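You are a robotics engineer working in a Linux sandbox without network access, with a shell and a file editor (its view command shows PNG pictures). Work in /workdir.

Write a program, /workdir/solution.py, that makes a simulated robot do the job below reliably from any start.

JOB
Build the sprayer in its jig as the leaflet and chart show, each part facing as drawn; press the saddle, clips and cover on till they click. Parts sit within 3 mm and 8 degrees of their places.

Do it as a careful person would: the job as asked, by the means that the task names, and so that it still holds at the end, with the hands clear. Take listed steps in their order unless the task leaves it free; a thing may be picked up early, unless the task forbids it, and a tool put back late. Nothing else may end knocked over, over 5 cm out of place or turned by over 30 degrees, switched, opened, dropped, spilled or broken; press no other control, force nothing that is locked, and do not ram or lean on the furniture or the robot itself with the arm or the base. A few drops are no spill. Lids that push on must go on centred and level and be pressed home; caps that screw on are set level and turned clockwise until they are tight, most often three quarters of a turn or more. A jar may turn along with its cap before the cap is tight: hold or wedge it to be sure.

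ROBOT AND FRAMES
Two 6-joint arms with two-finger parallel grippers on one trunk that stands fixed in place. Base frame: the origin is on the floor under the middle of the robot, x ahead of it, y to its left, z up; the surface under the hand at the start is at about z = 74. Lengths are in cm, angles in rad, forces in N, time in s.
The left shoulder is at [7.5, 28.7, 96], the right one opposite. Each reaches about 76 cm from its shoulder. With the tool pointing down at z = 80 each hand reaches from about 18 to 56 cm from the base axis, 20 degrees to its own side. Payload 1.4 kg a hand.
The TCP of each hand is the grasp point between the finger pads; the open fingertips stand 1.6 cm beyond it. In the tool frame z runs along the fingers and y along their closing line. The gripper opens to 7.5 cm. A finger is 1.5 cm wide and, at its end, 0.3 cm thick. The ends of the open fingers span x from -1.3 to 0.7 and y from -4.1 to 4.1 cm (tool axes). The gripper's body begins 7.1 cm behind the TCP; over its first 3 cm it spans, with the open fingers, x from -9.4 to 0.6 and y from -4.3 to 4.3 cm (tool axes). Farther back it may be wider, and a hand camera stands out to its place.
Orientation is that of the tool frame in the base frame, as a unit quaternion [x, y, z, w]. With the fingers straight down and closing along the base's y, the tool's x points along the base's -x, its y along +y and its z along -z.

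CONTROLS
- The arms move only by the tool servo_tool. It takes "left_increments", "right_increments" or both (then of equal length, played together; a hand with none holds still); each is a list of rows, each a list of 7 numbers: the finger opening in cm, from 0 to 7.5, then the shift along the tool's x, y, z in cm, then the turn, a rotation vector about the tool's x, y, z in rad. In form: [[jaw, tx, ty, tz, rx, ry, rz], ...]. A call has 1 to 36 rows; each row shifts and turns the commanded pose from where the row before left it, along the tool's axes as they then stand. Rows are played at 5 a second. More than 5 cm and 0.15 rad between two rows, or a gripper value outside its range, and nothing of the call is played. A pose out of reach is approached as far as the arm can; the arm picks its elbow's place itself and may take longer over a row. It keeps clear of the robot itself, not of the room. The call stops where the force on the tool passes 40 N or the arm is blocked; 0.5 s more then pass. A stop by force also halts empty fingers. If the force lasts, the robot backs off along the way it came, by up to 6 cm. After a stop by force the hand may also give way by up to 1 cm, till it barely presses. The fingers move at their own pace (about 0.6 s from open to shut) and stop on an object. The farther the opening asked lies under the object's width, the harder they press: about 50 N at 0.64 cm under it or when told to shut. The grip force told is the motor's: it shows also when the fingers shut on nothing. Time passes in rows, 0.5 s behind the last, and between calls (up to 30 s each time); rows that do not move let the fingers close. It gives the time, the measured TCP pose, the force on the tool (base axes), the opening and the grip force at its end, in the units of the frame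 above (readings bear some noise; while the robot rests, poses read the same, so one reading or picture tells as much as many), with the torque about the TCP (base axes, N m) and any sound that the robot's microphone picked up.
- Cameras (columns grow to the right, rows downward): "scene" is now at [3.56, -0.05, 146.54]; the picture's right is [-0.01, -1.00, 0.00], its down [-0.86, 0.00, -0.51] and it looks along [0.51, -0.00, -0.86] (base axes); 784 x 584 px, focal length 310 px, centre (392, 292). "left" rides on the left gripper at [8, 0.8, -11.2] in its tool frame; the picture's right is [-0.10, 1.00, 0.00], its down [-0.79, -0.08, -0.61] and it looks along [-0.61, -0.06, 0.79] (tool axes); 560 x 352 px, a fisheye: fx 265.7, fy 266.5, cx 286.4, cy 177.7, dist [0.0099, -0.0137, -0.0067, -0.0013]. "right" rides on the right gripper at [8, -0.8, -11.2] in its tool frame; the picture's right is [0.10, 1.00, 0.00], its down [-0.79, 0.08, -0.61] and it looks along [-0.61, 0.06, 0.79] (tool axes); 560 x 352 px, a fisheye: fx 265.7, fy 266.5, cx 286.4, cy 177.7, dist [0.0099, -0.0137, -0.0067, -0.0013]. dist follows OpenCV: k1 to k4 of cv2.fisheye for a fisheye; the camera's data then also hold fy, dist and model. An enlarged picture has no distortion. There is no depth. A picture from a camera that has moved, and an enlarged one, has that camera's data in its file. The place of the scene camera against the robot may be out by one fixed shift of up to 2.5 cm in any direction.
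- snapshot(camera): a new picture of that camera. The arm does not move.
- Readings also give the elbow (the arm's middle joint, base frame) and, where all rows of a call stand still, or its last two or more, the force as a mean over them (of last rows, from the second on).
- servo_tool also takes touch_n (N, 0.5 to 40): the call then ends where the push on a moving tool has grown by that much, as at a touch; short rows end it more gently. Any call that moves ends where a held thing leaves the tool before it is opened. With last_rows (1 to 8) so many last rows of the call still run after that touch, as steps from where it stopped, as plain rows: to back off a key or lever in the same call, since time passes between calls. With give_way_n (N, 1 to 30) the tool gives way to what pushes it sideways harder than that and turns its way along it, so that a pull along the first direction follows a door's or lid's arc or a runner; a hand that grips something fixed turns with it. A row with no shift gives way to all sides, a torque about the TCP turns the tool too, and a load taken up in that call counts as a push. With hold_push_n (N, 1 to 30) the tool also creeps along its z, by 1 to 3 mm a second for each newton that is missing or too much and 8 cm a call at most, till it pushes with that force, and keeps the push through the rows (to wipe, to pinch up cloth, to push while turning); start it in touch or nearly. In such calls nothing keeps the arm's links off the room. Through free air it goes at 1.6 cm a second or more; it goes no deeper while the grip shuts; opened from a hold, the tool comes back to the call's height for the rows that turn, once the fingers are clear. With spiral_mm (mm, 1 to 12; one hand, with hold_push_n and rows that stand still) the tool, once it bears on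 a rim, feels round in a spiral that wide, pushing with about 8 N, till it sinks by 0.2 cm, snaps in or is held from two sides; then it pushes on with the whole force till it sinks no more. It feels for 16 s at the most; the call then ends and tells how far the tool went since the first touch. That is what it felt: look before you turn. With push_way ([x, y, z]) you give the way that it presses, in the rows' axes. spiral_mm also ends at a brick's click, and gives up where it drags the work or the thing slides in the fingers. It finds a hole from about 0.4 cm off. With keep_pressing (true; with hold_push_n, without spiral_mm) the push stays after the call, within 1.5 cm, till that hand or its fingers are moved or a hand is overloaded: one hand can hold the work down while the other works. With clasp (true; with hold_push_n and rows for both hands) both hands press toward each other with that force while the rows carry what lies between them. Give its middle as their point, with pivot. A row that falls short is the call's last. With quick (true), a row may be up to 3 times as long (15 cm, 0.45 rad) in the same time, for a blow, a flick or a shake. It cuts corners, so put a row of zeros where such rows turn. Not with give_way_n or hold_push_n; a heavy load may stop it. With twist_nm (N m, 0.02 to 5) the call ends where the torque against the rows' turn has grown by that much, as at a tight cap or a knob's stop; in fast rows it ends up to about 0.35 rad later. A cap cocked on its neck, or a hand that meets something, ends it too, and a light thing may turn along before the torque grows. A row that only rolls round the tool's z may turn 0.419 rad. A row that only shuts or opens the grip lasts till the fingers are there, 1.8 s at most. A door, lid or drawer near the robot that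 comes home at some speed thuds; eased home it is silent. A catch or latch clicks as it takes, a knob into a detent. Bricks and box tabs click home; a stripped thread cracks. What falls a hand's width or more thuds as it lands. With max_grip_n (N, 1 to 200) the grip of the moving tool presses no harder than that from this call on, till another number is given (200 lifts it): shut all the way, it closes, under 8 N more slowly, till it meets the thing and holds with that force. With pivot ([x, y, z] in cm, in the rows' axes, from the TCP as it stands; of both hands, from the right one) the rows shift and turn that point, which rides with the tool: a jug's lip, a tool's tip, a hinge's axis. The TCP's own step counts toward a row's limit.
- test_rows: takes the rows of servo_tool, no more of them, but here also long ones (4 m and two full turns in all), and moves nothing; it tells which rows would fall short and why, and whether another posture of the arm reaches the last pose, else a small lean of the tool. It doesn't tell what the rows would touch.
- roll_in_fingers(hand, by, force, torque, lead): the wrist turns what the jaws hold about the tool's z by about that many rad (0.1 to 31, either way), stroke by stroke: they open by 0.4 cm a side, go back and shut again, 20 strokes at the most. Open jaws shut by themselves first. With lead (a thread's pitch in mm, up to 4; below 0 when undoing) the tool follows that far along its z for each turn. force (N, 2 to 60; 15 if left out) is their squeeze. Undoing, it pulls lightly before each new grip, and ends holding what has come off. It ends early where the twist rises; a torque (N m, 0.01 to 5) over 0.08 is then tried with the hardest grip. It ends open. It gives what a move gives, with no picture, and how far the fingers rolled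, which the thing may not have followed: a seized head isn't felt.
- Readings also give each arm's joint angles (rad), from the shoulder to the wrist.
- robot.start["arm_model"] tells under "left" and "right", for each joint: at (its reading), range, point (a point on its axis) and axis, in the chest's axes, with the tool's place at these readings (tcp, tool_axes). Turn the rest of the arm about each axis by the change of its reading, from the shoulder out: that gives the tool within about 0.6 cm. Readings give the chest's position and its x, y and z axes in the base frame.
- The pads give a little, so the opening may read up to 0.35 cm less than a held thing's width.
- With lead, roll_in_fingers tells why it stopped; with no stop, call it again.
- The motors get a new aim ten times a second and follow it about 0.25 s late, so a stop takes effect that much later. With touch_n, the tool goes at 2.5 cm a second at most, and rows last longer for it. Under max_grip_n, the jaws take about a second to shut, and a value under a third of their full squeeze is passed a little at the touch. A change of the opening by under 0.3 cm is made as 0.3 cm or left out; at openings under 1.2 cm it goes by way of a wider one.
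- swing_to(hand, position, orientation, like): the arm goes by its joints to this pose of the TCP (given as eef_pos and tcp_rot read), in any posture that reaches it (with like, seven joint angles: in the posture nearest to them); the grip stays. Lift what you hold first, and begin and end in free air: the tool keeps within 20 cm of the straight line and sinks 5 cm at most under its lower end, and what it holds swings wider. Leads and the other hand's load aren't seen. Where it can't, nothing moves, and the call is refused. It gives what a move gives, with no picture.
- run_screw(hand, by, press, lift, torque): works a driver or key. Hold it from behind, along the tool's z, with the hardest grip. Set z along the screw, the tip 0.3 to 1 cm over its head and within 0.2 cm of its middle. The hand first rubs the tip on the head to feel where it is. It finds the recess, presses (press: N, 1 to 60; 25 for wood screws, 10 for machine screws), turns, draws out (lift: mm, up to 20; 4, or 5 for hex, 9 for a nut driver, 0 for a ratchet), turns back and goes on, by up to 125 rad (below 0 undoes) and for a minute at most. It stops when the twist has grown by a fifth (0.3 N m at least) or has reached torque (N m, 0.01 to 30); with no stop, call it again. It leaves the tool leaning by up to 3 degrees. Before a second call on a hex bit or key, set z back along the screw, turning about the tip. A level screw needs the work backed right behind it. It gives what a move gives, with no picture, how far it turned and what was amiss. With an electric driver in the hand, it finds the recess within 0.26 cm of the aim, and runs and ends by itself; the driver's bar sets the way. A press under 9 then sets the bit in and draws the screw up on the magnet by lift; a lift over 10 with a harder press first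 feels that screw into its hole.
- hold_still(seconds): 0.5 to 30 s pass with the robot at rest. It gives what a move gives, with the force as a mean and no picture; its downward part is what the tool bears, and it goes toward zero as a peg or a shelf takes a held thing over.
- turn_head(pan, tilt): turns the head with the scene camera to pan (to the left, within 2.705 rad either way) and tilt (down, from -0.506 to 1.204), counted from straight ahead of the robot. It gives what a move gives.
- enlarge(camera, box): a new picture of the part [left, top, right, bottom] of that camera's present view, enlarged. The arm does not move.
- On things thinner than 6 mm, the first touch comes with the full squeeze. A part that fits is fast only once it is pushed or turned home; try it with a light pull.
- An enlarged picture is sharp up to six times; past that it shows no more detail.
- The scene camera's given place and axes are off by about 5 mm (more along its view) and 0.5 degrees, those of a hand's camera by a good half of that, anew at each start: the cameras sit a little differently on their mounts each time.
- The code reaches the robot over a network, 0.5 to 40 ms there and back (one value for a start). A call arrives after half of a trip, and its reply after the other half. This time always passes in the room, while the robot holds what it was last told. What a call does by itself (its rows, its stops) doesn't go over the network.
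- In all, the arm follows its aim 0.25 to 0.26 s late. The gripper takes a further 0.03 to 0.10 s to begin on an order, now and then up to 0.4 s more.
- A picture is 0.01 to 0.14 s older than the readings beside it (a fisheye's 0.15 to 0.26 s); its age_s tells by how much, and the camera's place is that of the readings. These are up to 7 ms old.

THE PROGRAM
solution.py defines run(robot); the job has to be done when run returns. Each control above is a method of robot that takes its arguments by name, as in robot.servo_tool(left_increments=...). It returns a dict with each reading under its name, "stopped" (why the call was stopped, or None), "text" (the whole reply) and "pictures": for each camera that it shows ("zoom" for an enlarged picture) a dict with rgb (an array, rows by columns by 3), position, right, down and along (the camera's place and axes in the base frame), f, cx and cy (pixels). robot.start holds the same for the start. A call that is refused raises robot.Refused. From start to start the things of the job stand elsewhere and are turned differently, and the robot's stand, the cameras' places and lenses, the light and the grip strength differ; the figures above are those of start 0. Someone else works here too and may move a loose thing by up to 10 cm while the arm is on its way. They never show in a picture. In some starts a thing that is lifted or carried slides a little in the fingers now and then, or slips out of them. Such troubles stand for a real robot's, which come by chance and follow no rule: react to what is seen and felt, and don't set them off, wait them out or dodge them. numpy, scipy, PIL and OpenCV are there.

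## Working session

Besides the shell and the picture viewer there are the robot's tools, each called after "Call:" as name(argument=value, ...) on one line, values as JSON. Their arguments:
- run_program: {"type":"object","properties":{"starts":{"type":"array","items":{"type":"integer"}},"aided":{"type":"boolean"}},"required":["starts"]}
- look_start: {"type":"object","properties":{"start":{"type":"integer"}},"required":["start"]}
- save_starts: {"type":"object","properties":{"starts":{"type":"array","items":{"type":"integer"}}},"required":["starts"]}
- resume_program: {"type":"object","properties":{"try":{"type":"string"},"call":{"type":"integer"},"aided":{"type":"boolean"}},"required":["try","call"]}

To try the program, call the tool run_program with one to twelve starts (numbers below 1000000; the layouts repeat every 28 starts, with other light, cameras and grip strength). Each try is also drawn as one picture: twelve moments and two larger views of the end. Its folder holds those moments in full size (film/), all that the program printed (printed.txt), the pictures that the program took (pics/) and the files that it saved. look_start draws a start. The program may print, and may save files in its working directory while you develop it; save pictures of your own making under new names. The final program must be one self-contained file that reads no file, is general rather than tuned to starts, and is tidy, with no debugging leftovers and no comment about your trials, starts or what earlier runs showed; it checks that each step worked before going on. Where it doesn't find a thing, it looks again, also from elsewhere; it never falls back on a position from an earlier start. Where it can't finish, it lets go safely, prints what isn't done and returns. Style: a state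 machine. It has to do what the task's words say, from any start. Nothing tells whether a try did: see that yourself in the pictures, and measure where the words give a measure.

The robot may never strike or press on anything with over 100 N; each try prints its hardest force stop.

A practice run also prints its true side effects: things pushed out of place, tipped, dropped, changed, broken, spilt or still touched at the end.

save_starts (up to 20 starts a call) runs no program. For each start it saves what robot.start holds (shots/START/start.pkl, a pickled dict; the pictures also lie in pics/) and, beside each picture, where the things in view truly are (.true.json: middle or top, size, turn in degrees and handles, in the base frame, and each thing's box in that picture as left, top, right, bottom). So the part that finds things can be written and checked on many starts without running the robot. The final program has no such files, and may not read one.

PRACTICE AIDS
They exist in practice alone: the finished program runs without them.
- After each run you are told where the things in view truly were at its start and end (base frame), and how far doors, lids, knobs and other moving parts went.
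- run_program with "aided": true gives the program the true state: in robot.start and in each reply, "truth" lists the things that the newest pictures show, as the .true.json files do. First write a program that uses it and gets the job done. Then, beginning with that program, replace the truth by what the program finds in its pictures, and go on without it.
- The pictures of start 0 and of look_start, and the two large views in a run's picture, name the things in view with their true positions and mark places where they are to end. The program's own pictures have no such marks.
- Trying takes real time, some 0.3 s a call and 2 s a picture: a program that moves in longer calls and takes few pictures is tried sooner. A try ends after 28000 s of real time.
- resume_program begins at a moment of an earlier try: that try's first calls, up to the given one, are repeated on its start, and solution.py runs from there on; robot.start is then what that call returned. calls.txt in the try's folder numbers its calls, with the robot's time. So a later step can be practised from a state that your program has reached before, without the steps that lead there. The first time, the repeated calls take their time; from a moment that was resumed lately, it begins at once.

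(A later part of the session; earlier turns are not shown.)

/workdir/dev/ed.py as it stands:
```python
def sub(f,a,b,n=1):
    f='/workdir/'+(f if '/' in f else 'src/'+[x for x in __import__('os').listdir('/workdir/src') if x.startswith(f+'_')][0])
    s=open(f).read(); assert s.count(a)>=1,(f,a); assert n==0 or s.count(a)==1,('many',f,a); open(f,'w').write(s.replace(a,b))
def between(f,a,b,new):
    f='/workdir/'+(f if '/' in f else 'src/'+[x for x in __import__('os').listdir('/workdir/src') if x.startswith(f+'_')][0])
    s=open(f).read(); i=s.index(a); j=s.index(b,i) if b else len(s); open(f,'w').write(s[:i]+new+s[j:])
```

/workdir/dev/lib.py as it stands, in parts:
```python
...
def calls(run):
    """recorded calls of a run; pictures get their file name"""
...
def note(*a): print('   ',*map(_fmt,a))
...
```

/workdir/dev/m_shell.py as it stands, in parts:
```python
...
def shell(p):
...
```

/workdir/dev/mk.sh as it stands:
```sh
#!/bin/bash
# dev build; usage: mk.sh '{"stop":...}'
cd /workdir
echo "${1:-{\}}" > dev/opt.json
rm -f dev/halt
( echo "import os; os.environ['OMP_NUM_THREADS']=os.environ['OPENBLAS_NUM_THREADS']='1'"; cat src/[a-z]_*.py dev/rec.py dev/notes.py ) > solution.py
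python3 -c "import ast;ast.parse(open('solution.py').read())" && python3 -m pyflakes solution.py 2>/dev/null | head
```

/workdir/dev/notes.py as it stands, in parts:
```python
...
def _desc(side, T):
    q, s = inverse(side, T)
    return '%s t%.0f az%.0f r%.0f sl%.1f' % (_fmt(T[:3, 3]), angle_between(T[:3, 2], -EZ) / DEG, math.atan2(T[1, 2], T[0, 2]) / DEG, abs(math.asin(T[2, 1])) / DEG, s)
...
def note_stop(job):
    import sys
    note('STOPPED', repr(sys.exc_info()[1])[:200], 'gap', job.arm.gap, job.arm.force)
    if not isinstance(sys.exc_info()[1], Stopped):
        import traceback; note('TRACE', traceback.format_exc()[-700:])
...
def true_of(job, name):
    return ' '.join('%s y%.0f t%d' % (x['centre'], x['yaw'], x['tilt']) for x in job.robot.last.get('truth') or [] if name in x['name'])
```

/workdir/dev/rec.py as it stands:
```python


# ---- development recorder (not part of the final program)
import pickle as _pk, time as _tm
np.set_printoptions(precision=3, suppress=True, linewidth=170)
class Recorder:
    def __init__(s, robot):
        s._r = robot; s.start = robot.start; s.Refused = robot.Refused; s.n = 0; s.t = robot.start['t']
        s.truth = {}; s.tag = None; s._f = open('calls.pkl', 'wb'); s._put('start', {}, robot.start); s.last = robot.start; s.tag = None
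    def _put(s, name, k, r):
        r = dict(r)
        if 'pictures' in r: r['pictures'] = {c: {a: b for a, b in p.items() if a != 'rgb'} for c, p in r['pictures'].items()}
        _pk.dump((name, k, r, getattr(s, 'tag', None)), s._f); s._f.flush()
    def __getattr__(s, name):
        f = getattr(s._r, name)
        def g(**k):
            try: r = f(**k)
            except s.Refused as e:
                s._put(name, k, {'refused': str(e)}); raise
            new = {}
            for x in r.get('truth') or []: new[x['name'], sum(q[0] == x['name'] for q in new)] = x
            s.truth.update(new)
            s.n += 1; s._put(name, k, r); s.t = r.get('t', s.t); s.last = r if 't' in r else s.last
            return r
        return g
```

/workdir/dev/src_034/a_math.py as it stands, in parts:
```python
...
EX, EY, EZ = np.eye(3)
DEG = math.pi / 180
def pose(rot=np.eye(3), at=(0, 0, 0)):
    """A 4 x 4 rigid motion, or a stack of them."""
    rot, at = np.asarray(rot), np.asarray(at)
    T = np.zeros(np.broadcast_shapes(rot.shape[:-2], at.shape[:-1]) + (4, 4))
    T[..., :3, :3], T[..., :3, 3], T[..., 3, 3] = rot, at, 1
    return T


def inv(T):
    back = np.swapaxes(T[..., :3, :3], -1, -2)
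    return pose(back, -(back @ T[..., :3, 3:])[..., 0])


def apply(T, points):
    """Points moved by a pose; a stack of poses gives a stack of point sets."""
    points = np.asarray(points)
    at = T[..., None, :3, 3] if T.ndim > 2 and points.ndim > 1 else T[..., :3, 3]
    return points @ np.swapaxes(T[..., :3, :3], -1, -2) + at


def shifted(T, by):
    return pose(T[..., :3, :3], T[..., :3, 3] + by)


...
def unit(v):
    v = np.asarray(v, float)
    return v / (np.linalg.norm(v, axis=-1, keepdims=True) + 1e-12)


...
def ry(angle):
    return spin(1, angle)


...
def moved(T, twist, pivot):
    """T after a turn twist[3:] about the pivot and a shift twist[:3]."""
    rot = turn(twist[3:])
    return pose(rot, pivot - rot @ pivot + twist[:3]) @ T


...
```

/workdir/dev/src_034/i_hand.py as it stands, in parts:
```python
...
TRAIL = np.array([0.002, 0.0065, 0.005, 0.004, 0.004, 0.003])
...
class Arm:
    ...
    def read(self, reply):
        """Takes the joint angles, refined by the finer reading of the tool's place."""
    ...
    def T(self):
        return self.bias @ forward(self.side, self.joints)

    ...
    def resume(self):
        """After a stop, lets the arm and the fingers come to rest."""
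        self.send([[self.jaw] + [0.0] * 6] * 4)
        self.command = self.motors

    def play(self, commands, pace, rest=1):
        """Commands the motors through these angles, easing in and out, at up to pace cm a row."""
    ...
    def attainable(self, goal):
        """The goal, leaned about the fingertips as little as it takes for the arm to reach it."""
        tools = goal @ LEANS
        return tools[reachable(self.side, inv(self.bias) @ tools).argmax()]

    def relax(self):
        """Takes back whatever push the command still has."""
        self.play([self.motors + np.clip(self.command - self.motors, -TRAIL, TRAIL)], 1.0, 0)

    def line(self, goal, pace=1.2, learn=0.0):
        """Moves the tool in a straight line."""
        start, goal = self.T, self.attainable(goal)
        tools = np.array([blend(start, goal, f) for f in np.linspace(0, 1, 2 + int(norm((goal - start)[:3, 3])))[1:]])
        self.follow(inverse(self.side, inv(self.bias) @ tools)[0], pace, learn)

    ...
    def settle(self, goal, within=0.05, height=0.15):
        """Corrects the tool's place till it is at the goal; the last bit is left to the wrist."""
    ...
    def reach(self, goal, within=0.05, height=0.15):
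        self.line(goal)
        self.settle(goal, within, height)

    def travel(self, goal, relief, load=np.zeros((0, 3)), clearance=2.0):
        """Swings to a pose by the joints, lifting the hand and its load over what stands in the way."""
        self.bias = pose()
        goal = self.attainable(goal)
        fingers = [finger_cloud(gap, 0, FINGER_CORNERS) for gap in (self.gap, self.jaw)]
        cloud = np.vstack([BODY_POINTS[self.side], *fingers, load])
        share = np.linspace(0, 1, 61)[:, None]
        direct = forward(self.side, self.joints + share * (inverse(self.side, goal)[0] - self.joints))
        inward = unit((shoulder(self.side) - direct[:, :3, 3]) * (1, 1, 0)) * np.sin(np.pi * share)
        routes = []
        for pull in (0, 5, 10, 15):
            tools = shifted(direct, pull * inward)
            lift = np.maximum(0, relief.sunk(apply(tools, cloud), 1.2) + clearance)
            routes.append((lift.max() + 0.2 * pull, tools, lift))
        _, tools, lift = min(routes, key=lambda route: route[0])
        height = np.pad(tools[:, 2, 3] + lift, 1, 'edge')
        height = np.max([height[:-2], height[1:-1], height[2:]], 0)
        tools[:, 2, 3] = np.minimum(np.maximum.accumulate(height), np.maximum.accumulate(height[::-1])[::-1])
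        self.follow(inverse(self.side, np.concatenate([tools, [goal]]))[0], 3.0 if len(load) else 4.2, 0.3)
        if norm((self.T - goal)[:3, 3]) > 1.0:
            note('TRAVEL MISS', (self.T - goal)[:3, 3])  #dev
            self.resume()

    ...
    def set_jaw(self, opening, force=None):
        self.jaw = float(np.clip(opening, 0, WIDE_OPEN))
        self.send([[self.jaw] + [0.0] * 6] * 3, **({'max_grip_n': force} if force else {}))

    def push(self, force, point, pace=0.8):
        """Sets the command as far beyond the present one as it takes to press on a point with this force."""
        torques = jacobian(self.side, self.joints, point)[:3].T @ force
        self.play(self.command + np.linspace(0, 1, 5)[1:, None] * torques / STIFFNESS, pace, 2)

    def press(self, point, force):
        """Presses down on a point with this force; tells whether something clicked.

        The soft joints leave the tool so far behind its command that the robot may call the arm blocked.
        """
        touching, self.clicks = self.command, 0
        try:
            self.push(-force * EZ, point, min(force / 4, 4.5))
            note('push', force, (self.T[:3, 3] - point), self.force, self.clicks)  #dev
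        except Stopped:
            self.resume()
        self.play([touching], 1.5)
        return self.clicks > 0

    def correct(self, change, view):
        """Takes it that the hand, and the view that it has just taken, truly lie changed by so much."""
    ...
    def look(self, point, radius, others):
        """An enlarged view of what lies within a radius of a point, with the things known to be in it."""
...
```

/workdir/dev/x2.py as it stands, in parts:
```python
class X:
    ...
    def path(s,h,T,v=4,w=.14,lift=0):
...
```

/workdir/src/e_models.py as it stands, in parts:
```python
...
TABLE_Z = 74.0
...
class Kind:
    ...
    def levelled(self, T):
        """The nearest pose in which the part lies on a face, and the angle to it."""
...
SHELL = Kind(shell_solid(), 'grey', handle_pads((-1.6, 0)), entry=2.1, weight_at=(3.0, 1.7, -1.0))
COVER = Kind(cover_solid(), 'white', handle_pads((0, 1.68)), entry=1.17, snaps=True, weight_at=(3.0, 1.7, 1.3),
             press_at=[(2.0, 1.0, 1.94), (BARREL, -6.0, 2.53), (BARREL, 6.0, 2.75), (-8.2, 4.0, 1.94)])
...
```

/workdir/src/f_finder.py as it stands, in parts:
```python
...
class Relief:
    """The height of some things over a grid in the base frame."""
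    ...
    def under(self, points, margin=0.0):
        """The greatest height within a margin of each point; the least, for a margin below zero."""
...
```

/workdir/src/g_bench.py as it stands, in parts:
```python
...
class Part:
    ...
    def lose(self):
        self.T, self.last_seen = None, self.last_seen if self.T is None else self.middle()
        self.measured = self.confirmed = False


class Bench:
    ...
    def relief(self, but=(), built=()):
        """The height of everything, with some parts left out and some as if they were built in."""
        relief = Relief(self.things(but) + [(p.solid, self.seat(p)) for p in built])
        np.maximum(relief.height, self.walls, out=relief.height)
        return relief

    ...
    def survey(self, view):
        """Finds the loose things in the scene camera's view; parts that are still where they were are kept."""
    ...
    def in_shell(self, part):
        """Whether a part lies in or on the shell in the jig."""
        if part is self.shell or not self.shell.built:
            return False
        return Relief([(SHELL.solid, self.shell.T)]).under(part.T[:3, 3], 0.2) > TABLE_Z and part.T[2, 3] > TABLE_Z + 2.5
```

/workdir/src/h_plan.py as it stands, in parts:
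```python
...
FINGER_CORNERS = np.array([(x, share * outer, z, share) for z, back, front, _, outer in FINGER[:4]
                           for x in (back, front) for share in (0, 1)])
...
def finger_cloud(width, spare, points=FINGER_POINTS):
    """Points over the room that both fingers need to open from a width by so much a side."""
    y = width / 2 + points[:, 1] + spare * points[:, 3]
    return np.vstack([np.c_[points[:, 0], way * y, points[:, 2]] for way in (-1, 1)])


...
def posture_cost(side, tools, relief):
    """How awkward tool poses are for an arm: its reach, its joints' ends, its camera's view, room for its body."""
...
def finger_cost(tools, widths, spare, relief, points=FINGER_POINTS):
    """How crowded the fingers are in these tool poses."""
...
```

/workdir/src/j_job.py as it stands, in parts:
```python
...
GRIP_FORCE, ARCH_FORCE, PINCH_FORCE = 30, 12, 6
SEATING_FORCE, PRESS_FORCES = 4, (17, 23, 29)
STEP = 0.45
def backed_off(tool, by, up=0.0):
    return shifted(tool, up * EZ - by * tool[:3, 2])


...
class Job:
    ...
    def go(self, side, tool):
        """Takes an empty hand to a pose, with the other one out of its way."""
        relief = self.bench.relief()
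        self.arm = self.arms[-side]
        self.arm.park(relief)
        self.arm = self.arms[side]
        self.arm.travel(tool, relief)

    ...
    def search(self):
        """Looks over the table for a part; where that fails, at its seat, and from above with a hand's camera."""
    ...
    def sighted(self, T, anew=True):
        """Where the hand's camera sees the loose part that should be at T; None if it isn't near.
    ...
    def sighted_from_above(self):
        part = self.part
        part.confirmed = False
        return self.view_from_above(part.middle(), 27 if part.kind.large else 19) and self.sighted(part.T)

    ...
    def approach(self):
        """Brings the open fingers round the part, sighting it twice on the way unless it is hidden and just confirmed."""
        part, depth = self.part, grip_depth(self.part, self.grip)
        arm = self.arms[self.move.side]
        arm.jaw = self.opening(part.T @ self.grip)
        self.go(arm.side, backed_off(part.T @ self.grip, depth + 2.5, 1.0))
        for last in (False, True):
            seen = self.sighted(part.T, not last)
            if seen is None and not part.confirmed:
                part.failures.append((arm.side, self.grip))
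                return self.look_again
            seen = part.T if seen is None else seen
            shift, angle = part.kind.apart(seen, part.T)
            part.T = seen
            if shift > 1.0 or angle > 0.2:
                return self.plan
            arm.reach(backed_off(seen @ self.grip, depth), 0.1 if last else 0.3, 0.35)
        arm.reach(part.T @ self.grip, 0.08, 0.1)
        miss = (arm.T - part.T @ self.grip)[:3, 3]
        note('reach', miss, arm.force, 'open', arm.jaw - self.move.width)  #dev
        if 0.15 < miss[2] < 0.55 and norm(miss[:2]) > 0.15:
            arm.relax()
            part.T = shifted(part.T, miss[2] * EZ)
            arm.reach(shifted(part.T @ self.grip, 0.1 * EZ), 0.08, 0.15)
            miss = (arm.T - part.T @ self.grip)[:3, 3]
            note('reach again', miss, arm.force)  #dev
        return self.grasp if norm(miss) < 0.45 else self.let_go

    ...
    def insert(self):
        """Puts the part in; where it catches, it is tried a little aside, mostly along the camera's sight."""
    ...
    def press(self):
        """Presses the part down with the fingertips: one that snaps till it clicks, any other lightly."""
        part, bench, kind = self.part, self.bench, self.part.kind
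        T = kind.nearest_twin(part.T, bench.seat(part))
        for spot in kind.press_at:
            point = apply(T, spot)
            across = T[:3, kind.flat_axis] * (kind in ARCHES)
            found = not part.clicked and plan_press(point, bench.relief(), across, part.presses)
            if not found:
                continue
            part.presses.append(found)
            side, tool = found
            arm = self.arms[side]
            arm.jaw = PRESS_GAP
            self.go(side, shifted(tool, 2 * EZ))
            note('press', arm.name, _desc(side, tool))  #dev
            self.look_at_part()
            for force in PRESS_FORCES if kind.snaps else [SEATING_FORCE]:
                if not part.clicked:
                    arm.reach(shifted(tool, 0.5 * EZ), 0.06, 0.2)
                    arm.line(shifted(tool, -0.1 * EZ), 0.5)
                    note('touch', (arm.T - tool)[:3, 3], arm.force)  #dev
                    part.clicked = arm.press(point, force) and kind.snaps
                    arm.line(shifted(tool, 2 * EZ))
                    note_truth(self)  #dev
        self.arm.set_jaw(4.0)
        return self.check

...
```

```bash
cd /workdir/dev; cat lib.py | head -60; python3 - <<'EOF'
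import sys; sys.path.insert(0,'/workdir/dev')
from lib import *
for run,rng in (('039_start64',range(722,727)),('039_start69',range(1150,1153))):
    C=calls(run)
    for i in rng:
        n,k,r,_=C[i]
        if n!='servo_tool': print(i,n); continue
        h='left' if 'left_increments' in k else 'right'
        rows=np.array(k[h+'_increments'])
        print(i,h,len(rows),rows[:,1:4].sum(0),np.abs(rows[:,1:4]).max(),r[h+'_eef_pos'],r[h+'_contact_force'],r['stopped'])
for run in ('039_start69','039_start71','039_start76'):
    for i,(n,k,r,_) in enumerate(calls(run)):
        if 'out of reach' in r.get('text',''):
            h='left' if 'left_increments' in k else 'right'
            print(run,i,[l for l in r['text'].split('\n') if 'reach' in l],r[h+'_joint angles'],len(k[h+'_increments']))
EOF
```

```text
import glob as _g
for _f in sorted(_g.glob(__import__('os').environ.get('SRC','/workdir/src')+'/[a-z]_*.py')):
    exec(compile(open(_f).read(),_f,'exec'))
from util import load,save,sheet,runpics
import json,pickle,time
np.set_printoptions(precision=3,suppress=True,linewidth=170)
def draw(view,things,k=1,col=(255,0,0),img=None,gain=1):
    im=cv2.resize(np.clip(view.raw*np.float32(view.gain)*gain,0,255).astype(np.uint8),None,fx=k,fy=k,interpolation=cv2.INTER_CUBIC) if img is None else img
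    for s,T in things:
        e=visible_edges(s,T,view,step=2.5/k,most=9000)
        for p in e.pixels:
            u,v=np.round((p+.5)*k-.5).astype(int)
            if 0<=u<im.shape[1] and 0<=v<im.shape[0]: im[v,u]=col
    return im
def bundle(build,par,free,obs,reaches=(.3,.2,.12,.08,.05,.04),psig=.3,verbose=True,others=None):
    """obs: list of [view,T,info,Tmean]; refines poses and model parameters"""
    p0=dict(par);free=list(free);m=len(free)
    for reach in reaches:
        S=build(par);dE=np.stack([(build({**par,k:par[k]+1e-3}).edges-S.edges)/1e-3 for k in free]) if m else np.zeros((0,)+S.edges.shape)
        sets=[]
        for o in obs:
            v,T=o[0],o[1];e=visible_edges(S,T,v,step=3,most=2500)
            if len(e.pixels)<5: sets.append(None);continue
            piv=apply(T,S.middle);J=edge_jacobian(v,e,piv)
            d=dE[:,e.index,0]*(1-e.along[:,None])+dE[:,e.index,1]*e.along[:,None]
            Jp=np.einsum('knj,nj->nk',d@T[:3,:3].T,J[:,:3])
            px=max(3,reach*v.scale(e.points.mean(0)))
            sets.append((e,np.c_[J,Jp],px,piv,*edge_evidence(v,e,px)))
        n=6*len(obs)+m;x=np.zeros(n)
        for share in (.6,.5,.42,.35,.3,.27,.27):
            H=np.eye(n)*1e-6;g=np.zeros(n);sc=[]
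            H[n-m:,n-m:]+=np.eye(m)/psig**2;g[n-m:]-=np.array([par[k]-p0[k] for k in free])/psig**2
            for i,s in enumerate(sets):
                if s is None: sc.append(0);continue
                e,J,px,piv,pl,st=s;ix=np.r_[6*i:6*i+6,n-m:n];sg=max(.8,share*px)
                su,of,tot=matched(pl,st,J@x[ix],sg);w=e.weights*su/(4*sg*sg)
                H[np.ix_(ix,ix)]+=J.T@(w[:,None]*J);g[ix]+=J.T@(w*of)
                H[6*i:6*i+6,6*i:6*i+6]+=obs[i][2];g[6*i:6*i+6]-=obs[i][2]@twist_between(obs[i][3],obs[i][1],piv)
                sc.append(e.weights@np.minimum(1,1.6*matched(pl,st,J@x[ix],1.3)[2])/e.weights.sum())
            x=np.linalg.solve(H,g)
        for i,s in enumerate(sets):
            if s: obs[i][1]=moved(obs[i][1],x[6*i:6*i+6],s[3])
        for k,dx in zip(free,x[n-m:]): par[k]+=dx
    sd=np.sqrt(np.diag(np.linalg.inv(H)))[n-m:]
    if verbose:
        print('scores',np.round(sc,2));print(', '.join('%s=%.3f%s'%(k,par[k],'' if s<.02 else '(%.2f)'%s) for k,s in zip(free,sd)))
    return par
def autogain(rgb):
    c=cv2.blur(rgb,(5,5))[::4,::4].reshape(-1,3).astype(np.float32)/255
    u,v=chroma(c);m=(v-u>.4)&(v-u<1.0)&(np.abs(u+v)<.3)
    if m.sum()<50: return np.ones(3)
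    return np.ones(3)*np.clip(.3/np.median(c[m].mean(1)),.6,1.5)
def V(f):
    return View.of(load(f))
def calls(run):
    """recorded calls of a run; pictures get their file name"""
    import os
    d=f'/workdir/runs/{run}';L=[];f=open(d+'/calls.pkl','rb')
    while True:
        try:L.append(pickle.load(f))
722 enlarge
723 right 2 [-0.311 -0.083 -0.172] 0.3110992005376403 [33.41, -38.22, 78.71] [-0.9, 0.2, -0.5] None
724 right 6 [ 0.389 -0.016  2.289] 0.8007448714904228 [34.21, -38.42, 76.93] [-1.5, 0.2, 2.6] stopped in row 6 (right hand): the force on the tool passed its limit at 40 N (the readings are from after the stop); the commanded pose is now the measured one
725 right 4 [0. 0. 0.] 0.0 [34.21, -38.42, 76.92] [0.5, 0.5, 2.4] None
726 right 7 [-1.314  0.812 -3.849] 0.9988018399225567 [33.36, -38.08, 80.77] [-0.4, 0.3, 0.5] None
1150 left 5 [0.208 0.153 0.563] 0.2318512059794955 [52.89, 2.22, 82.34] [0.4, 0.1, 0.1] None
1151 left 8 [11.674 -0.143  9.342] 3.0096703302400556 [52.21, 2.51, 80.91] [-2.1, 0.8, 25.7] None
1152 left 13 [-11.114   0.15  -10.007] 1.1716299586545276 [53.11, 2.06, 82.07] [0.8, -1.0, -0.6] stopped in row 1 (left hand): the arm was blocked (hand on something outside); the commanded pose is now the measured one
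039_start69 1230 ['right hand out of reach, approached as far as the arm can: row 20 (row 20: joint 4 at its end (1 is at the shoulder); short by 1.0 cm and 0.017 rad)'] [-0.86, 0.375, 0.0, 1.269, 1.527, 1.578, -0.888] 22
039_start71 1029 ['right hand out of reach, approached as far as the arm can: row 20 (row 20: joint 4 at its end (1 is at the shoulder); short by 0.9 cm and 0.035 rad)'] [-0.805, 0.407, 0.0, 1.183, 1.525, 1.658, -0.721] 22
039_start76 997 ['left hand out of reach, approached as far as the arm can: row 15 (row 15: joint 4 at its end (1 is at the shoulder); short by 2.1 cm and 0.035 rad)'] [-0.806, 0.415, 0.0, 1.283, 1.524, 1.487, -0.937] 18
```

```bash
cd /workdir; cat src/d_arm.py; awk '/release vented cover/{n++} n>=2' runs/039_start71/log.txt | grep -v " base " | cut -c1-130 | head -70
```

```text
# ---------------------------------------------------------------- arm kinematics

SIDES = {'left': 1, 'right': -1}
DOWN = np.diag([-1.0, 1.0, -1.0])
JOINT_LO = np.array([-2.583, -1.535, 0.035, -1.535, 0.035, -2.059])
JOINT_HI = np.array([3.019, 2.059, 3.054, 1.535, 3.106, 2.059])
UPPER_ARM, FOREARM, CRANK = 26.4, math.hypot(24.5, 6), math.atan2(6, 24.5)
LEAST_BEND = 0.12
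WRIST_TO_TCP = np.array([-4.4, 0, -16.63])


def shoulder(side):
    return np.array([6, 30 * side, 96.0])


def chain(side, q):
    """The tool's pose, and a point on and the direction of each joint's axis."""
    q = np.asarray(q)
    rot = rz(-side * q[..., 0])
    points = [shoulder(side) + 0 * rot[..., 0], shoulder(side) + 2 * rot[..., 0]]
    axes = [-side * rot[..., 2]] + [rot[..., 1]] * 3
    for angle, link in ((q[..., 1], (0, 0, UPPER_ARM)), (q[..., 2] - np.pi / 2, (24.5, 0, 6)),
                        (q[..., 3] - np.pi / 2, (0, 0, -7.4))):
        rot = rot @ ry(angle)
        points.append(points[-1] + rot @ link)
    axes.append(side * rot[..., 0])
    rot = rot @ rx(side * (q[..., 4] - np.pi / 2)) @ rz(side * q[..., 5])
    T = pose(rot @ DOWN, points[-1] + rot @ WRIST_TO_TCP)
    return T, np.stack(points + points[-1:], -2), np.stack(axes + [side * rot[..., 2]], -2)


def forward(side, q):
    return chain(side, q)[0]


def jacobian(side, q, point):
    """The twist about a point that each joint gives the tool."""
    _, points, axes = chain(side, q)
    return np.r_[np.cross(axes, point - points).T, axes.T]


def inverse(side, T):
    """Joint angles for a tool pose, and by how many cm the arm could reach farther."""
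    rot = T[..., :3, :3] @ DOWN
    x, y, z = np.moveaxis(T[..., :3, 3] - rot @ WRIST_TO_TCP - shoulder(side), -1, 0)
    heading = np.arctan2(y, x)
    local = rz(-heading) @ rot
    pitch = np.arctan2(local[..., 0, 2], local[..., 2, 2])
    out, up = np.hypot(x, y) - 2 + 7.4 * np.sin(pitch), z + 7.4 * np.cos(pitch)
    span = np.hypot(out, up)
    bend = np.arccos(np.clip((span ** 2 - UPPER_ARM ** 2 - FOREARM ** 2) / (2 * UPPER_ARM * FOREARM),
                             -1, math.cos(LEAST_BEND)))
    lean = np.arctan2(out, up) - np.arctan2(FOREARM * np.sin(bend), UPPER_ARM + FOREARM * np.cos(bend))
    q = np.stack([-side * heading, lean, bend + CRANK, pitch + np.pi - lean - bend - CRANK,
                  np.pi / 2 - side * np.arcsin(np.clip(local[..., 1, 2], -1, 1)),
                  side * np.arctan2(local[..., 1, 0], local[..., 1, 1])], -1)
    return q, UPPER_ARM + FOREARM - span


def sag(side, q):
    """By how much the links hang under the motors' angles; it is the shoulder that gives under the arm's weight."""
    lever = np.linalg.norm((apply(forward(side, q), (-3, 0, -12)) - shoulder(side))[..., :2], axis=-1)
    return np.multiply.outer(lever - 40, (0, 2.3e-4, 0, 0, 0, 0))


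def reachable(side, T):
    q, slack = inverse(side, T)
    return (slack > 0.8) & (np.minimum(q - JOINT_LO, JOINT_HI - q).min(-1) > 0.035)
```

```bash
cd /workdir; for s in 71 76 81 67 63 73 66 64; do echo "== $s"; awk '/insert vented cover/{n++} n>=1' runs/039_start$s/log.txt | grep  "placed0\|press \(left\|right\)\|push\|REPLY\|inserted" | sed 's/stopped in row.*measured one//' | cut -c1-100; done
```

```text
== 71
    inserted rise 0.40 [0.02 0.09 0.25]
    961 placed0 0.73 [0.02 0.03 0.24] [0.40 -0.10 -0.20] n800 s-0.1%
    press right [61.50 -2.11 81.75] t40 az30 r0 sl3.1
    REPLY 1428.20 ']
    REPLY 1444.00 ']
    REPLY 1458.20 ']
    press right [65.50 -8.69 82.42] t30 az19 r29 sl2.8
    REPLY 1480.20 ']
    REPLY 1495.20 ']
    REPLY 1511.00 ']
    1036 placed0 0.87 [0.05 0.30 0.19] [0.10 -0.00 -1.40] n794 s-0.2%
    press right [61.51 -2.04 81.72] t30 az27 r30 sl2.9
    REPLY 1552.00 ']
    REPLY 1568.20 ']
    REPLY 1582.00 ']
    1074 placed0 0.58 [-0.029 -0.063 -0.069] [1.20 0.30 -0.40] n843 s-0.1%
== 76
      push [0.17 0.10 0.64] [-0.70 -0.50 1.90]
      push [0.19 0.13 0.55] [0.80 0.50 3.60]
    inserted rise 0.40 [0.21 0.05 1.11]
      push [0.05 -0.02 0.93] [0.30 0.00 1.10]
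      push [-0.03 -0.03 0.86] [-1.80 -2.10 2.10]
    inserted rise 0.40 [0.19 -0.00 1.22]
    inserted rise 0.40 [-0.34 -0.10 0.37]
    1125 placed0 0.75 [-0.12 -0.08 0.22] [0.00 0.20 -0.40] n745 s-0.2%
    press left [64.22 4.66 81.83] t30 az-23 r29 sl2.6
    REPLY 1767.40 ']
    REPLY 1784.40 ']
    1155 placed0 0.86 [-0.13 -0.05 0.17] [-0.30 -0.10 0.40] n896 s0.1%
== 81
    inserted rise 0.40 [-0.01 -0.06 0.27]
    1006 placed0 0.73 [0.00 0.02 0.22] [0.10 -0.20 -0.10] n815 s-0.2%
    press left [61.58 2.89 81.76] t40 az-15 r0 sl3.1
    REPLY 1560.70 ']
    REPLY 1576.50 ']
    1032 placed0 0.62 [0.16 0.06 0.03] [-0.20 0.00 -0.20] n810 s-0.0%
== 67
    inserted rise 0.40 [-0.07 -0.15 0.40]
    968 placed0 0.75 [0.03 -0.12 0.25] [0.10 0.20 -0.10] n790 s-0.1%
    press left [61.57 2.57 81.75] t40 az-15 r0 sl3.0
    REPLY 1462.30 ']
    REPLY 1478.50 ']
    995 placed0 0.61 [0.24 0.04 0.16] [0.00 0.30 -0.30] n792 s0.1%
== 63
    inserted rise 0.40 [-0.12 -0.07 0.35]
    809 placed0 0.73 [-0.07 -0.11 0.24] [0.10 -0.00 -0.10] n768 s-0.1%
    press left [52.72 6.90 81.84] t15 az-26 r0 sl2.4
    push 17 [-0.04 -0.06 1.24] [-1.60 0.60 15.10] 0
    push 23 [-0.12 0.04 1.05] [-0.20 0.20 22.60] 0
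    push 29 [-0.25 0.16 0.85] [0.00 -0.20 26.30] 0
    press right [56.18 -0.31 82.41] t30 az31 r0 sl2.6
    push 17 [-0.52 -0.34 1.09] [-0.10 -0.20 16.90] 0
    REPLY 1331.30 ']
    REPLY 1347.40 ']
    press left [56.74 11.85 82.66] t20 az-20 r0 sl2.6
    push 17 [-0.01 0.02 1.47] [-0.30 -0.60 17.30] 0
    REPLY 1381.90 None ['heard'] ['heard: snap']
    push 23 [-0.16 0.01 1.08] [2.10 -0.30 23.10] 1
    892 placed0 0.84 [0.26 -0.06 0.19] [-0.10 0.60 0.60] n828 s-0.3%
== 73
    inserted rise 0.40 [-0.07 -0.06 0.20]
    921 placed0 0.81 [-0.08 -0.14 0.20] [0.20 -0.10 -0.00] n820 s-0.3%
    press right [46.64 -2.49 81.80] t10 az34 r0 sl3.3
    push 17 [0.02 0.03 1.12] [-3.30 -2.10 16.50] 0
    push 23 [0.17 0.01 0.94] [-0.10 0.70 21.80] 0
    REPLY 1414.70 None ['heard'] ['heard: snap']
    push 29 [-0.10 0.02 0.61] [-1.20 -0.10 25.70] 1
    950 placed0 0.81 [-0.16 -0.18 0.02] [0.60 -0.50 0.00] n848 s-0.1%
== 66
    inserted rise 0.40 [-0.08 -0.07 0.37]
    1054 placed0 0.82 [-0.12 -0.08 0.22] [0.10 -0.30 -0.00] n793 s-0.2%
    press left [52.52 4.08 81.88] t20 az0 r0 sl2.9
    REPLY 1569.00 None ['heard'] ['heard: snap']
    push 17 [-0.23 0.05 1.22] [-1.20 -0.10 16.60] 1
    1071 placed0 0.83 [-0.035 0.017 0.090] [-0.00 -0.00 0.10] n827 s-0.0%
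== 64
    inserted rise 0.40 [0.01 -0.10 0.30]
    1120 placed0 0.75 [0.14 -0.12 0.20] [0.10 0.20 0.00] n775 s-0.3%
    press left [52.67 6.74 81.81] t20 az-75 r0 sl3.1
    push 17 [-0.16 0.14 1.56] [0.50 0.00 18.00] 0
    push 23 [-0.28 0.20 1.38] [-0.80 0.80 23.00] 0
    REPLY 1673.20 ']
    1149 placed0 0.79 [0.20 -0.22 0.14] [0.40 0.50 0.20] n748 s-0.2%
```

```bash
cd /workdir/runs; cat > ../dev/m_press.py <<'EOF'
import glob,re,sys
name=sys.argv[1]
for f in sorted(glob.glob('/workdir/runs/03[2-9]*/log.txt')+glob.glob('/workdir/runs/0[4-9]*/log.txt')):
    L=open(f).read().split('\n'); cur=None; out=[]; last=''
    for l in L:
        m=re.match(r'\d+ t=(\d+) real=\d+ (\w+) (.*)',l)
        if m: cur=m; continue
        if not cur or name not in cur[3]: continue
        m=re.search(r'placed0 \S+ (\[.*?\])',l)
        if m: last=m[1]
        if cur[2]!='press': continue
        m=re.search(r'press (\w)\w+ \[.*\] (t\d+ az\S+ r\d+)',l)
        if m: out.append('| %s %s:'%(m[1],m[2])); continue
        m=re.search(r'push (\d+) \[.*?\] \[.* (\S+)\] (\d)',l)
        if m: out.append('%.0f'%float(m[2])+'*'*int(m[3])); continue
        if 'REPLY' in l and 'blocked' in l: out.append('B'+'*'*('snap' in l))
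    if out: print(f.split('/')[-2][:3],f.split('/')[-2][9:],' '.join(out))
EOF
python3 ../dev/m_press.py cover
```

```text
032 37 | l t25 az-15 r0: 18 23*
032 38 | l t20 az0 r0: 17 23*
032 39 | l t40 az-15 r0: B B*
032 41 | l t20 az-30 r0: 17 21 26*
032 56 | r t20 az15 r0: 16 20*
032 59 | r t15 az45 r0: 16 23*
032 60 | l t25 az-23 r0: 19 21*
032 68 | l t20 az-23 r0: 15 21 25*
034 36 | l t15 az-26 r0: 16 23 26*
034 45 | r t10 az34 r0: 18 23*
034 46 | l t25 az-24 r0: 16 23*
034 47 | l t15 az-60 r0: 18 22*
034 57 | l t20 az-29 r0: 17 22 27 | r t30 az45 r0: 18 B B*
034 58 | l t30 az-27 r0: 18 B*
034 61 | l t20 az15 r0: 16 21*
034 62 | r t15 az105 r0: 14 22*
034 70 | l t10 az-19 r0: 16 19*
035 21 | l t15 az60 r0: 16 20*
035 22 | l t10 az-20 r0: 15 20*
035 24 | l t20 az0 r0: 16 21*
035 25 | l t40 az-15 r0: B B B*
035 26 | l t20 az0 r0: 17 21*
036 100 | r t40 az45 r0: B B*
036 51 | r t25 az25 r0: 16 21*
036 55 | l t20 az-75 r0: 16 22 27*
036 98 | l t10 az-19 r0: 17*
039 63 | l t15 az-26 r0: 15 23 26 | r t30 az31 r0: 17 B B | l t20 az-20 r0: 17 23*
039 64 | l t20 az-75 r0: 18 23 B*
039 66 | l t20 az0 r0: 17*
039 67 | l t40 az-15 r0: B B*
039 69 | l t20 az-29 r0: 18 23 26* B | l t22 az-93 r10: 18 23 B | r t30 az45 r0: 20 B B
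039 71 | r t40 az30 r0: B B B | r t30 az19 r29: B B B | r t30 az27 r30: B B B*
039 73 | r t10 az34 r0: 16 22 26*
039 76 | l t30 az-23 r29: B B*
039 81 | l t40 az-15 r0: B B*
```

```bash
cd /workdir/runs; for n in clip saddle; do python3 ../dev/m_press.py $n | sed 's/az[-0-9]* //g; s/ r0//g' > /tmp/$n.txt; done; join -j1 <(awk '{k=$1"_"$2;$1=$2="";print k,$0}' /tmp/clip.txt|sort) <(awk '{k=$1"_"$2;$1=$2="";print k," || ",$0}' /tmp/saddle.txt|sort) | cut -c1-150; grep -h "TRUTH vented\|FINAL vented" 02*/log.txt 03[0-3]*/log.txt | head -50
```

```text
032_37 | l t15: 17* | l t15: 18* || | l t30: 17*
032_38 | l t15: 17* | l t10 r5: 16 22* || | l t20: 16*
032_39 | l t15 r14: 18* | l t25 r3: 17* || | l t30 r29: B*
032_41 | l t15: 18* | l t10 r5: 17 23 28* || | l t25: 17*
032_56 | l t15: 18* | l t15: 20* || | l t30: 16*
032_59 | l t15: 18* | l t15: 17* || | l t20: 17*
032_60 | l t15: 17* | l t10 r5: 16* || | l t30: 17*
032_68 | l t15: 14* | l t15: 15* || | l t25: 15*
034_35 | l t15: 16 23* | l t15: 18* || | l t20: 17*
034_36 | l t15: 16* | l t15: 17* || | l t20: 18*
034_45 | l t15: 17* | r t10: 16* || | l t15: 14*
034_46 | l t10 r5: 18 22 27* | l t15: 17* || | l t30: 16*
034_47 | l t15: 17* | l t15: 18* || | l t20: 16*
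034_57 | l t15: 17* | l t15: 17* || | l t25: 15*
034_58 | l t20: 20* | l t15: 18* || | l t35: B*
034_61 | l t15: 16 21* | l t15: 16* || | l t20: 16*
034_62 | l t15: 17* | r t10: 18* || | l t15: 18*
034_70 | l t15: 16* | l t15: 17* || | l t15: 17*
035_21 | l t15: 16* | l t15: 16* || | l t15: 13*
035_22 | l t10 r5: 19 24* | l t15: 16 23* || | l t15: 16*
035_24 | l t15: 17* | l t15: 16* || | l t25: 16*
035_25 | l t15 r14: 16* | l t25 r3: 17* || | l t30 r29: B*
035_26 | l t15: 17* | l t15: 18* || | l t25: 18*
036_100 | l t20 r19: B* | l t15 r14: 16* || | l t40 r40: B*
036_48 | l t15 r14: 18* | l t10 r10: 18* || | l t35 r34: B B B | l t45: B*
036_51 | l t28 r1: 15* | l t20: 17* || | r t40: B*
036_55 | l t15: 16* | l t15: 17* || | l t20 r5: 17 23 26 | l t10 r10: 16*
036_98 | l t15: 16* | l t15: 17* || | l t15: 16*
039_63 | l t15: 17* | l t15: 17* || | l t20: 17*
039_64 | l t15: 16* | l t15: 17* || | l t20: 17*
039_66 | l t15: 17* | l t15: 17* || | l t25: 16*
039_67 | l t15 r14: 16* | l t25: 16* || | l t30 r29: B B
039_69 | l t15: 17* | l t15: 18 24 27 | l t15: 16 22* || | l t25: 15*
039_71 | l t15 r14: 16* | l t25 r9: 16* || | l t45: B*
039_73 | l t15: 16* | r t10: 17* || | l t15: 15*
039_76 | l t15 r14: 20* | l t10 r10: 18* || | l t35 r34: B*
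039_81 | l t15 r14: 18* | l t15 r13: 18 23 || | l t30 r29: B B
    TRUTH vented cover [4.10 -52.43 -3.99] yaw 44 tilt 0
    TRUTH vented cover [4.20 -52.23 -3.99] yaw 44 tilt 0
    TRUTH vented cover [0.10 -0.03 0.21] yaw 1 tilt 0
    TRUTH vented cover [0.10 0.07 0.01] yaw 1 tilt 0
    FINAL vented cover [0.10 0.07 0.01] yaw 1 tilt 0
    TRUTH vented cover [-3.10 -47.63 -3.99] yaw 254 tilt 0
    TRUTH vented cover [-3.00 -47.33 -3.99] yaw 254 tilt 0
    TRUTH vented cover [0.10 0.07 0.21] yaw 0 tilt 0
    TRUTH vented cover [0.10 0.07 0.01] yaw 0 tilt 0
    FINAL vented cover [0.10 0.07 0.01] yaw 0 tilt 0
    TRUTH vented cover [0.10 0.07 0.21] yaw -1 tilt 0
    TRUTH vented cover [0.00 0.07 0.21] yaw -1 tilt 0
    TRUTH vented cover [0.00 -0.03 0.21] yaw 0 tilt 0
    TRUTH vented cover [0.00 0.07 0.21] yaw 0 tilt 0
    TRUTH vented cover [0.00 0.07 0.21] yaw 0 tilt 0
    TRUTH vented cover [0.00 -0.03 0.21] yaw 0 tilt 0
    TRUTH vented cover [0.00 0.07 0.21] yaw 0 tilt 0
    TRUTH vented cover [0.00 0.07 0.21] yaw 0 tilt 0
    TRUTH vented cover [0.00 0.07 0.21] yaw 0 tilt 0
    TRUTH vented cover [0.00 0.07 0.21] yaw 0 tilt 0
    TRUTH vented cover [0.00 -0.03 0.21] yaw 0 tilt 0
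    TRUTH vented cover [0.10 0.07 0.21] yaw 0 tilt 0
    TRUTH vented cover [0.00 -0.03 0.21] yaw 0 tilt 0
    FINAL vented cover [0.00 -0.03 0.21] yaw 0 tilt 0
    TRUTH vented cover [-3.41 -45.00 -3.99] yaw 254 tilt 0
    TRUTH vented cover [0.10 0.07 0.21] yaw 1 tilt 0
    TRUTH vented cover [0.10 0.07 0.01] yaw 0 tilt 0
    FINAL vented cover [0.10 0.07 0.01] yaw 0 tilt 0
    TRUTH vented cover [0.10 0.17 0.21] yaw 0 tilt 0
    TRUTH vented cover [0.10 0.17 0.01] yaw 0 tilt 0
    FINAL vented cover [0.10 0.17 0.01] yaw 0 tilt 0
    TRUTH vented cover [0.10 0.07 0.21] yaw 0 tilt 0
    TRUTH vented cover [0.10 0.07 0.01] yaw 0 tilt 0
    FINAL vented cover [0.10 0.07 0.01] yaw 0 tilt 0
    TRUTH vented cover [0.10 0.07 0.21] yaw 1 tilt 0
    TRUTH vented cover [0.10 0.07 0.11] yaw 1 tilt 0
    FINAL vented cover [0.10 0.07 0.11] yaw 1 tilt 0
    TRUTH vented cover [0.20 -0.03 0.21] yaw 1 tilt 0
    TRUTH vented cover [0.20 -0.03 0.11] yaw 1 tilt 0
    FINAL vented cover [0.20 -0.03 0.11] yaw 1 tilt 0
    TRUTH vented cover [0.00 -0.03 0.21] yaw 0 tilt 0
    TRUTH vented cover [0.10 0.07 0.01] yaw 0 tilt 0
    FINAL vented cover [0.10 0.07 0.01] yaw 0 tilt 0
    TRUTH vented cover [0.10 0.17 0.21] yaw -1 tilt 0
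    TRUTH vented cover [0.10 0.17 0.21] yaw -1 tilt 0
    TRUTH vented cover [0.10 -0.03 0.11] yaw 1 tilt 0
    FINAL vented cover [0.10 -0.03 0.11] yaw 1 tilt 0
    TRUTH vented cover [0.10 0.07 0.21] yaw 0 tilt 0
    TRUTH vented cover [0.10 0.07 0.01] yaw 0 tilt 0
    FINAL vented cover [0.10 0.07 0.01] yaw 0 tilt 0
```

```bash
cd /workdir; python3 - <<'EOF'
import sys; sys.path.insert(0,'/workdir/dev')
from ed import *
# press: the way back may be called blocked as well
between('i',"        try:\n            self.push(-force * EZ","        return self.clicks > 0","""        try:
            self.push(-force * EZ, point, min(force / 4, 4.5))
            note('push', force, (self.T[:3, 3] - point), self.force, self.clicks)  #dev
            self.play([touching], 1.5)
        except Stopped:
            self.resume()
            self.play([touching], 1.5)
""")
sub('i',"""        self.bias = pose()
        goal = self.attainable(goal)
        fingers =""","""        self.bias, goal = pose(), self.attainable(goal)
        if not len(load):
            self.command = self.motors + np.clip(self.command - self.motors, -TRAIL, TRAIL)
        fingers =""")
sub('i',"        self.bias, goal = pose(), self.attainable(goal)\n","        self.bias = pose()\n        goal = self.attainable(goal)\n")
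sub('g',"""        return Relief([(SHELL.solid, self.shell.T)]).under(part.T[:3, 3], 0.2) > TABLE_Z and part.T[2, 3] > TABLE_Z + 2.5""",
"""        point = apply(part.T, part.kind.weight_at)
        return Relief([(SHELL.solid, self.shell.T)]).under(point, 0.2) > TABLE_Z and point[2] > TABLE_Z + 2.5""")
sub('j',"SEATING_FORCE, PRESS_FORCES = 4, (17, 23, 29)","SEATING_FORCE, PRESS_FORCES, COVER_FORCES = 4, (17, 23, 29), (23, 29, 34)")
sub('j',"for force in PRESS_FORCES if kind.snaps else [SEATING_FORCE]:","for force in COVER_FORCES if kind is COVER else PRESS_FORCES if kind.snaps else [SEATING_FORCE]:")
sub('j',"        arm.reach(part.T @ self.grip, 0.08, 0.1)\n","        arm.line(part.T @ self.grip, 0.6)\n        arm.settle(part.T @ self.grip, 0.08, 0.1)\n")
EOF
cat > dev/x_flat3.py <<'EOF'
bench=job.bench
def P(n): return [p for p in bench.parts if p.name==n][0]
def look_truth(part,w):
    job.arm.look(job.arm.T[:3,3],5,[]); note('   ##',w,true_of(job,part.name))
def edge(part,pitch,force,depth,side,move=None):
    arm=job.arms[side]; T=part.T; relief=bench.relief([part]); best=None
    for axis in (0,2):
      y=unit(T[:3,axis]*(1,1,0)); width=part.kind.body.hi[axis]*2
      for s in (1,-1):
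        R0=np.c_[np.cross(s*y,-EZ),s*y,-EZ]; R=R0@ry(pitch*DEG)
        tips=finger_cloud(0,0,FINGER_CORNERS[:4])@R.T
        low=tips[tips[:,2]<tips[:,2].min()+0.05].mean(0)
        tool=pose(R,np.r_[T[:2,3],TABLE_Z]-low*(1,1,0)-tips[:,2].min()*EZ)
        c=posture_cost(side,tool[None],relief)[0]+finger_cost(shifted(tool,0.2*EZ)[None],np.array([width]),0.5,relief)[0]
        if best is None or c<best[0]: best=c,tool,width
    c,tool,width=best
    if not np.isfinite(c): return note('skip',pitch)
    note('EDGE',pitch,force,depth,'cost',c,_desc(side,tool))
    grip=inv(T)@tool; arm.jaw=min(7.5,width+0.8)
    job.go(side,backed_off(tool,2.5,1.0))
    for last in (False,True):
        seen=job.sighted(part.T,False)
        if seen is not None: part.T=part.kind.levelled(seen)[0]
        arm.reach(shifted(part.T@grip,0.9*EZ),0.1,0.35)
    tool=part.T@grip
    arm.reach(shifted(tool,0.2*EZ),0.08,0.1)
    arm.line(shifted(tool,-depth*EZ),0.3); a=(arm.T-tool)[:3,3]; f=arm.force
    arm.set_jaw(0,force); arm.set_jaw(0); note('down',a,f,'gap',arm.gap,width,(arm.T-tool)[:3,3])
    arm.relax(); arm.line(shifted(tool,3.5*EZ),0.6); look_truth(part,'lifted gap %.2f'%arm.gap)
    if arm.gap>2 and pitch:
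        up=arm.T; over=moved(up,np.r_[0,0,0,-1.6*pitch*DEG*up[:3,1]],up[:3,3])
        if np.isfinite(posture_cost(side,over[None],relief)[0]):
            arm.line(over,2.0); look_truth(part,'turned by %.0f gap %.2f'%(1.6*pitch,arm.gap)); arm.line(up,2.0)
    if arm.gap>2 and move is not None:
        tool=shifted(tool,move); part.T=shifted(part.T,move); arm.line(shifted(tool,3.5*EZ))
    arm.line(shifted(tool,0.1*EZ),0.6); arm.set_jaw(min(7.5,width+0.8)); arm.line(shifted(tool,3.5*EZ))
    s=job.sighted(part.T,False)
    if s is not None: part.T=part.kind.levelled(s)[0]
    else: part.lose(); job.survey(); note('refound',part.T)
part=job.part=P('lamp board')
s=job.sighted_from_above()
if s is not None: part.T=s
note('at',part.T)
for k,(pitch,force,depth) in enumerate([(0,7,.25),(35,7,.25),(-35,7,.25),(35,12,.25),(-35,12,.25),(0,12,.25),(0,7,.1),(-42,7,.25),(42,7,.25),(-35,7,.1),(35,7,.1),(-35,7,.5),(35,7,.5),(0,25,.25),(-35,25,.25)]):
  try: edge(part,pitch,force,depth,1,np.array([0,-3.,0]) if k==0 else None)
  except Stopped:
    note_stop(job); job.arm.resume(); job.arm.line(backed_off(job.arm.T,2,2))
raise SystemExit
EOF
dev/mk.sh '{"resume":["039_start65",357],"x":"x_flat3.py"}'
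```

```text
(no output)
```

Call:
resume_program(try="039_start65", call=357, aided=true)

```text
start 65: the program ran to its end; ended at 1017 s after 340 calls; force stops 0; side effects: none; picture: runs/040_start65/film.png
truly, at the start (base frame, cm): lower shell middle [62.2, 39.6, 75.8], turned -99.0 degrees; pump motor middle [44.8, 29.2, 76.1], turned -57.0 degrees; water pump middle [35.8, 42.5, 75.3], turned -7.0 degrees; inline filter middle [36.8, 51.2, 74.9], turned -84.0 degrees; inlet valve middle [33.8, 30.3, 75.0], turned -148.0 degrees; lamp board middle [41.3, 44.4, 76.4], turned -91.0 degrees; brass jet middle [45.3, 22.2, 74.8], turned -158.0 degrees; battery cell middle [46.3, -41.8, 74.9], turned 98.0 degrees; control board middle [43.0, -19.0, 76.1], turned -91.0 degrees; charging board middle [45.5, -25.3, 76.1], turned -91.0 degrees; trigger switch middle [37.3, -7.2, 75.1], turned -179.0 degrees; motor saddle middle [71.6, 16.5, 74.6], turned 83.0 degrees; cell clip middle [56.2, 8.2, 75.6], turned 147.0 degrees; cell clip middle [37.1, -3.6, 74.6], turned -169.0 degrees; vented cover middle [60.8, -23.3, 75.3], turned -97.0 degrees; kitting board middle [42.9, -23.7, 75.0], turned -91.0 degrees
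truly, at the end (base frame, cm): lower shell middle [55.8, 7.0, 77.3], turned -90.0 degrees; pump motor middle [61.8, 13.4, 78.0], turned -90.0 degrees; water pump middle [61.8, 8.8, 78.1], turned -89.0 degrees; inline filter middle [61.7, 4.8, 78.0], turned -90.0 degrees; inlet valve middle [61.0, 1.1, 78.2], turned -90.0 degrees; lamp board middle [38.4, 17.0, 74.1], turned 97.0 degrees; brass jet middle [61.8, -2.7, 77.9], turned -90.0 degrees; battery cell middle [46.3, -41.8, 74.9], turned 98.0 degrees; control board middle [43.0, -19.0, 76.1], turned -91.0 degrees; charging board middle [45.5, -25.3, 76.1], turned -91.0 degrees; trigger switch middle [37.3, -7.2, 75.1], turned -179.0 degrees; motor saddle middle [39.0, 3.9, 74.6], turned 127.0 degrees; cell clip middle [38.6, 12.5, 74.6], turned 179.0 degrees; cell clip middle [37.1, -3.6, 74.6], turned -169.0 degrees; vented cover middle [60.8, -23.3, 75.3], turned -97.0 degrees; kitting board middle [43.9, 41.9, 75.0], turned -91.0 degrees
halted
calls 697 sim 1016.7 real 703
```

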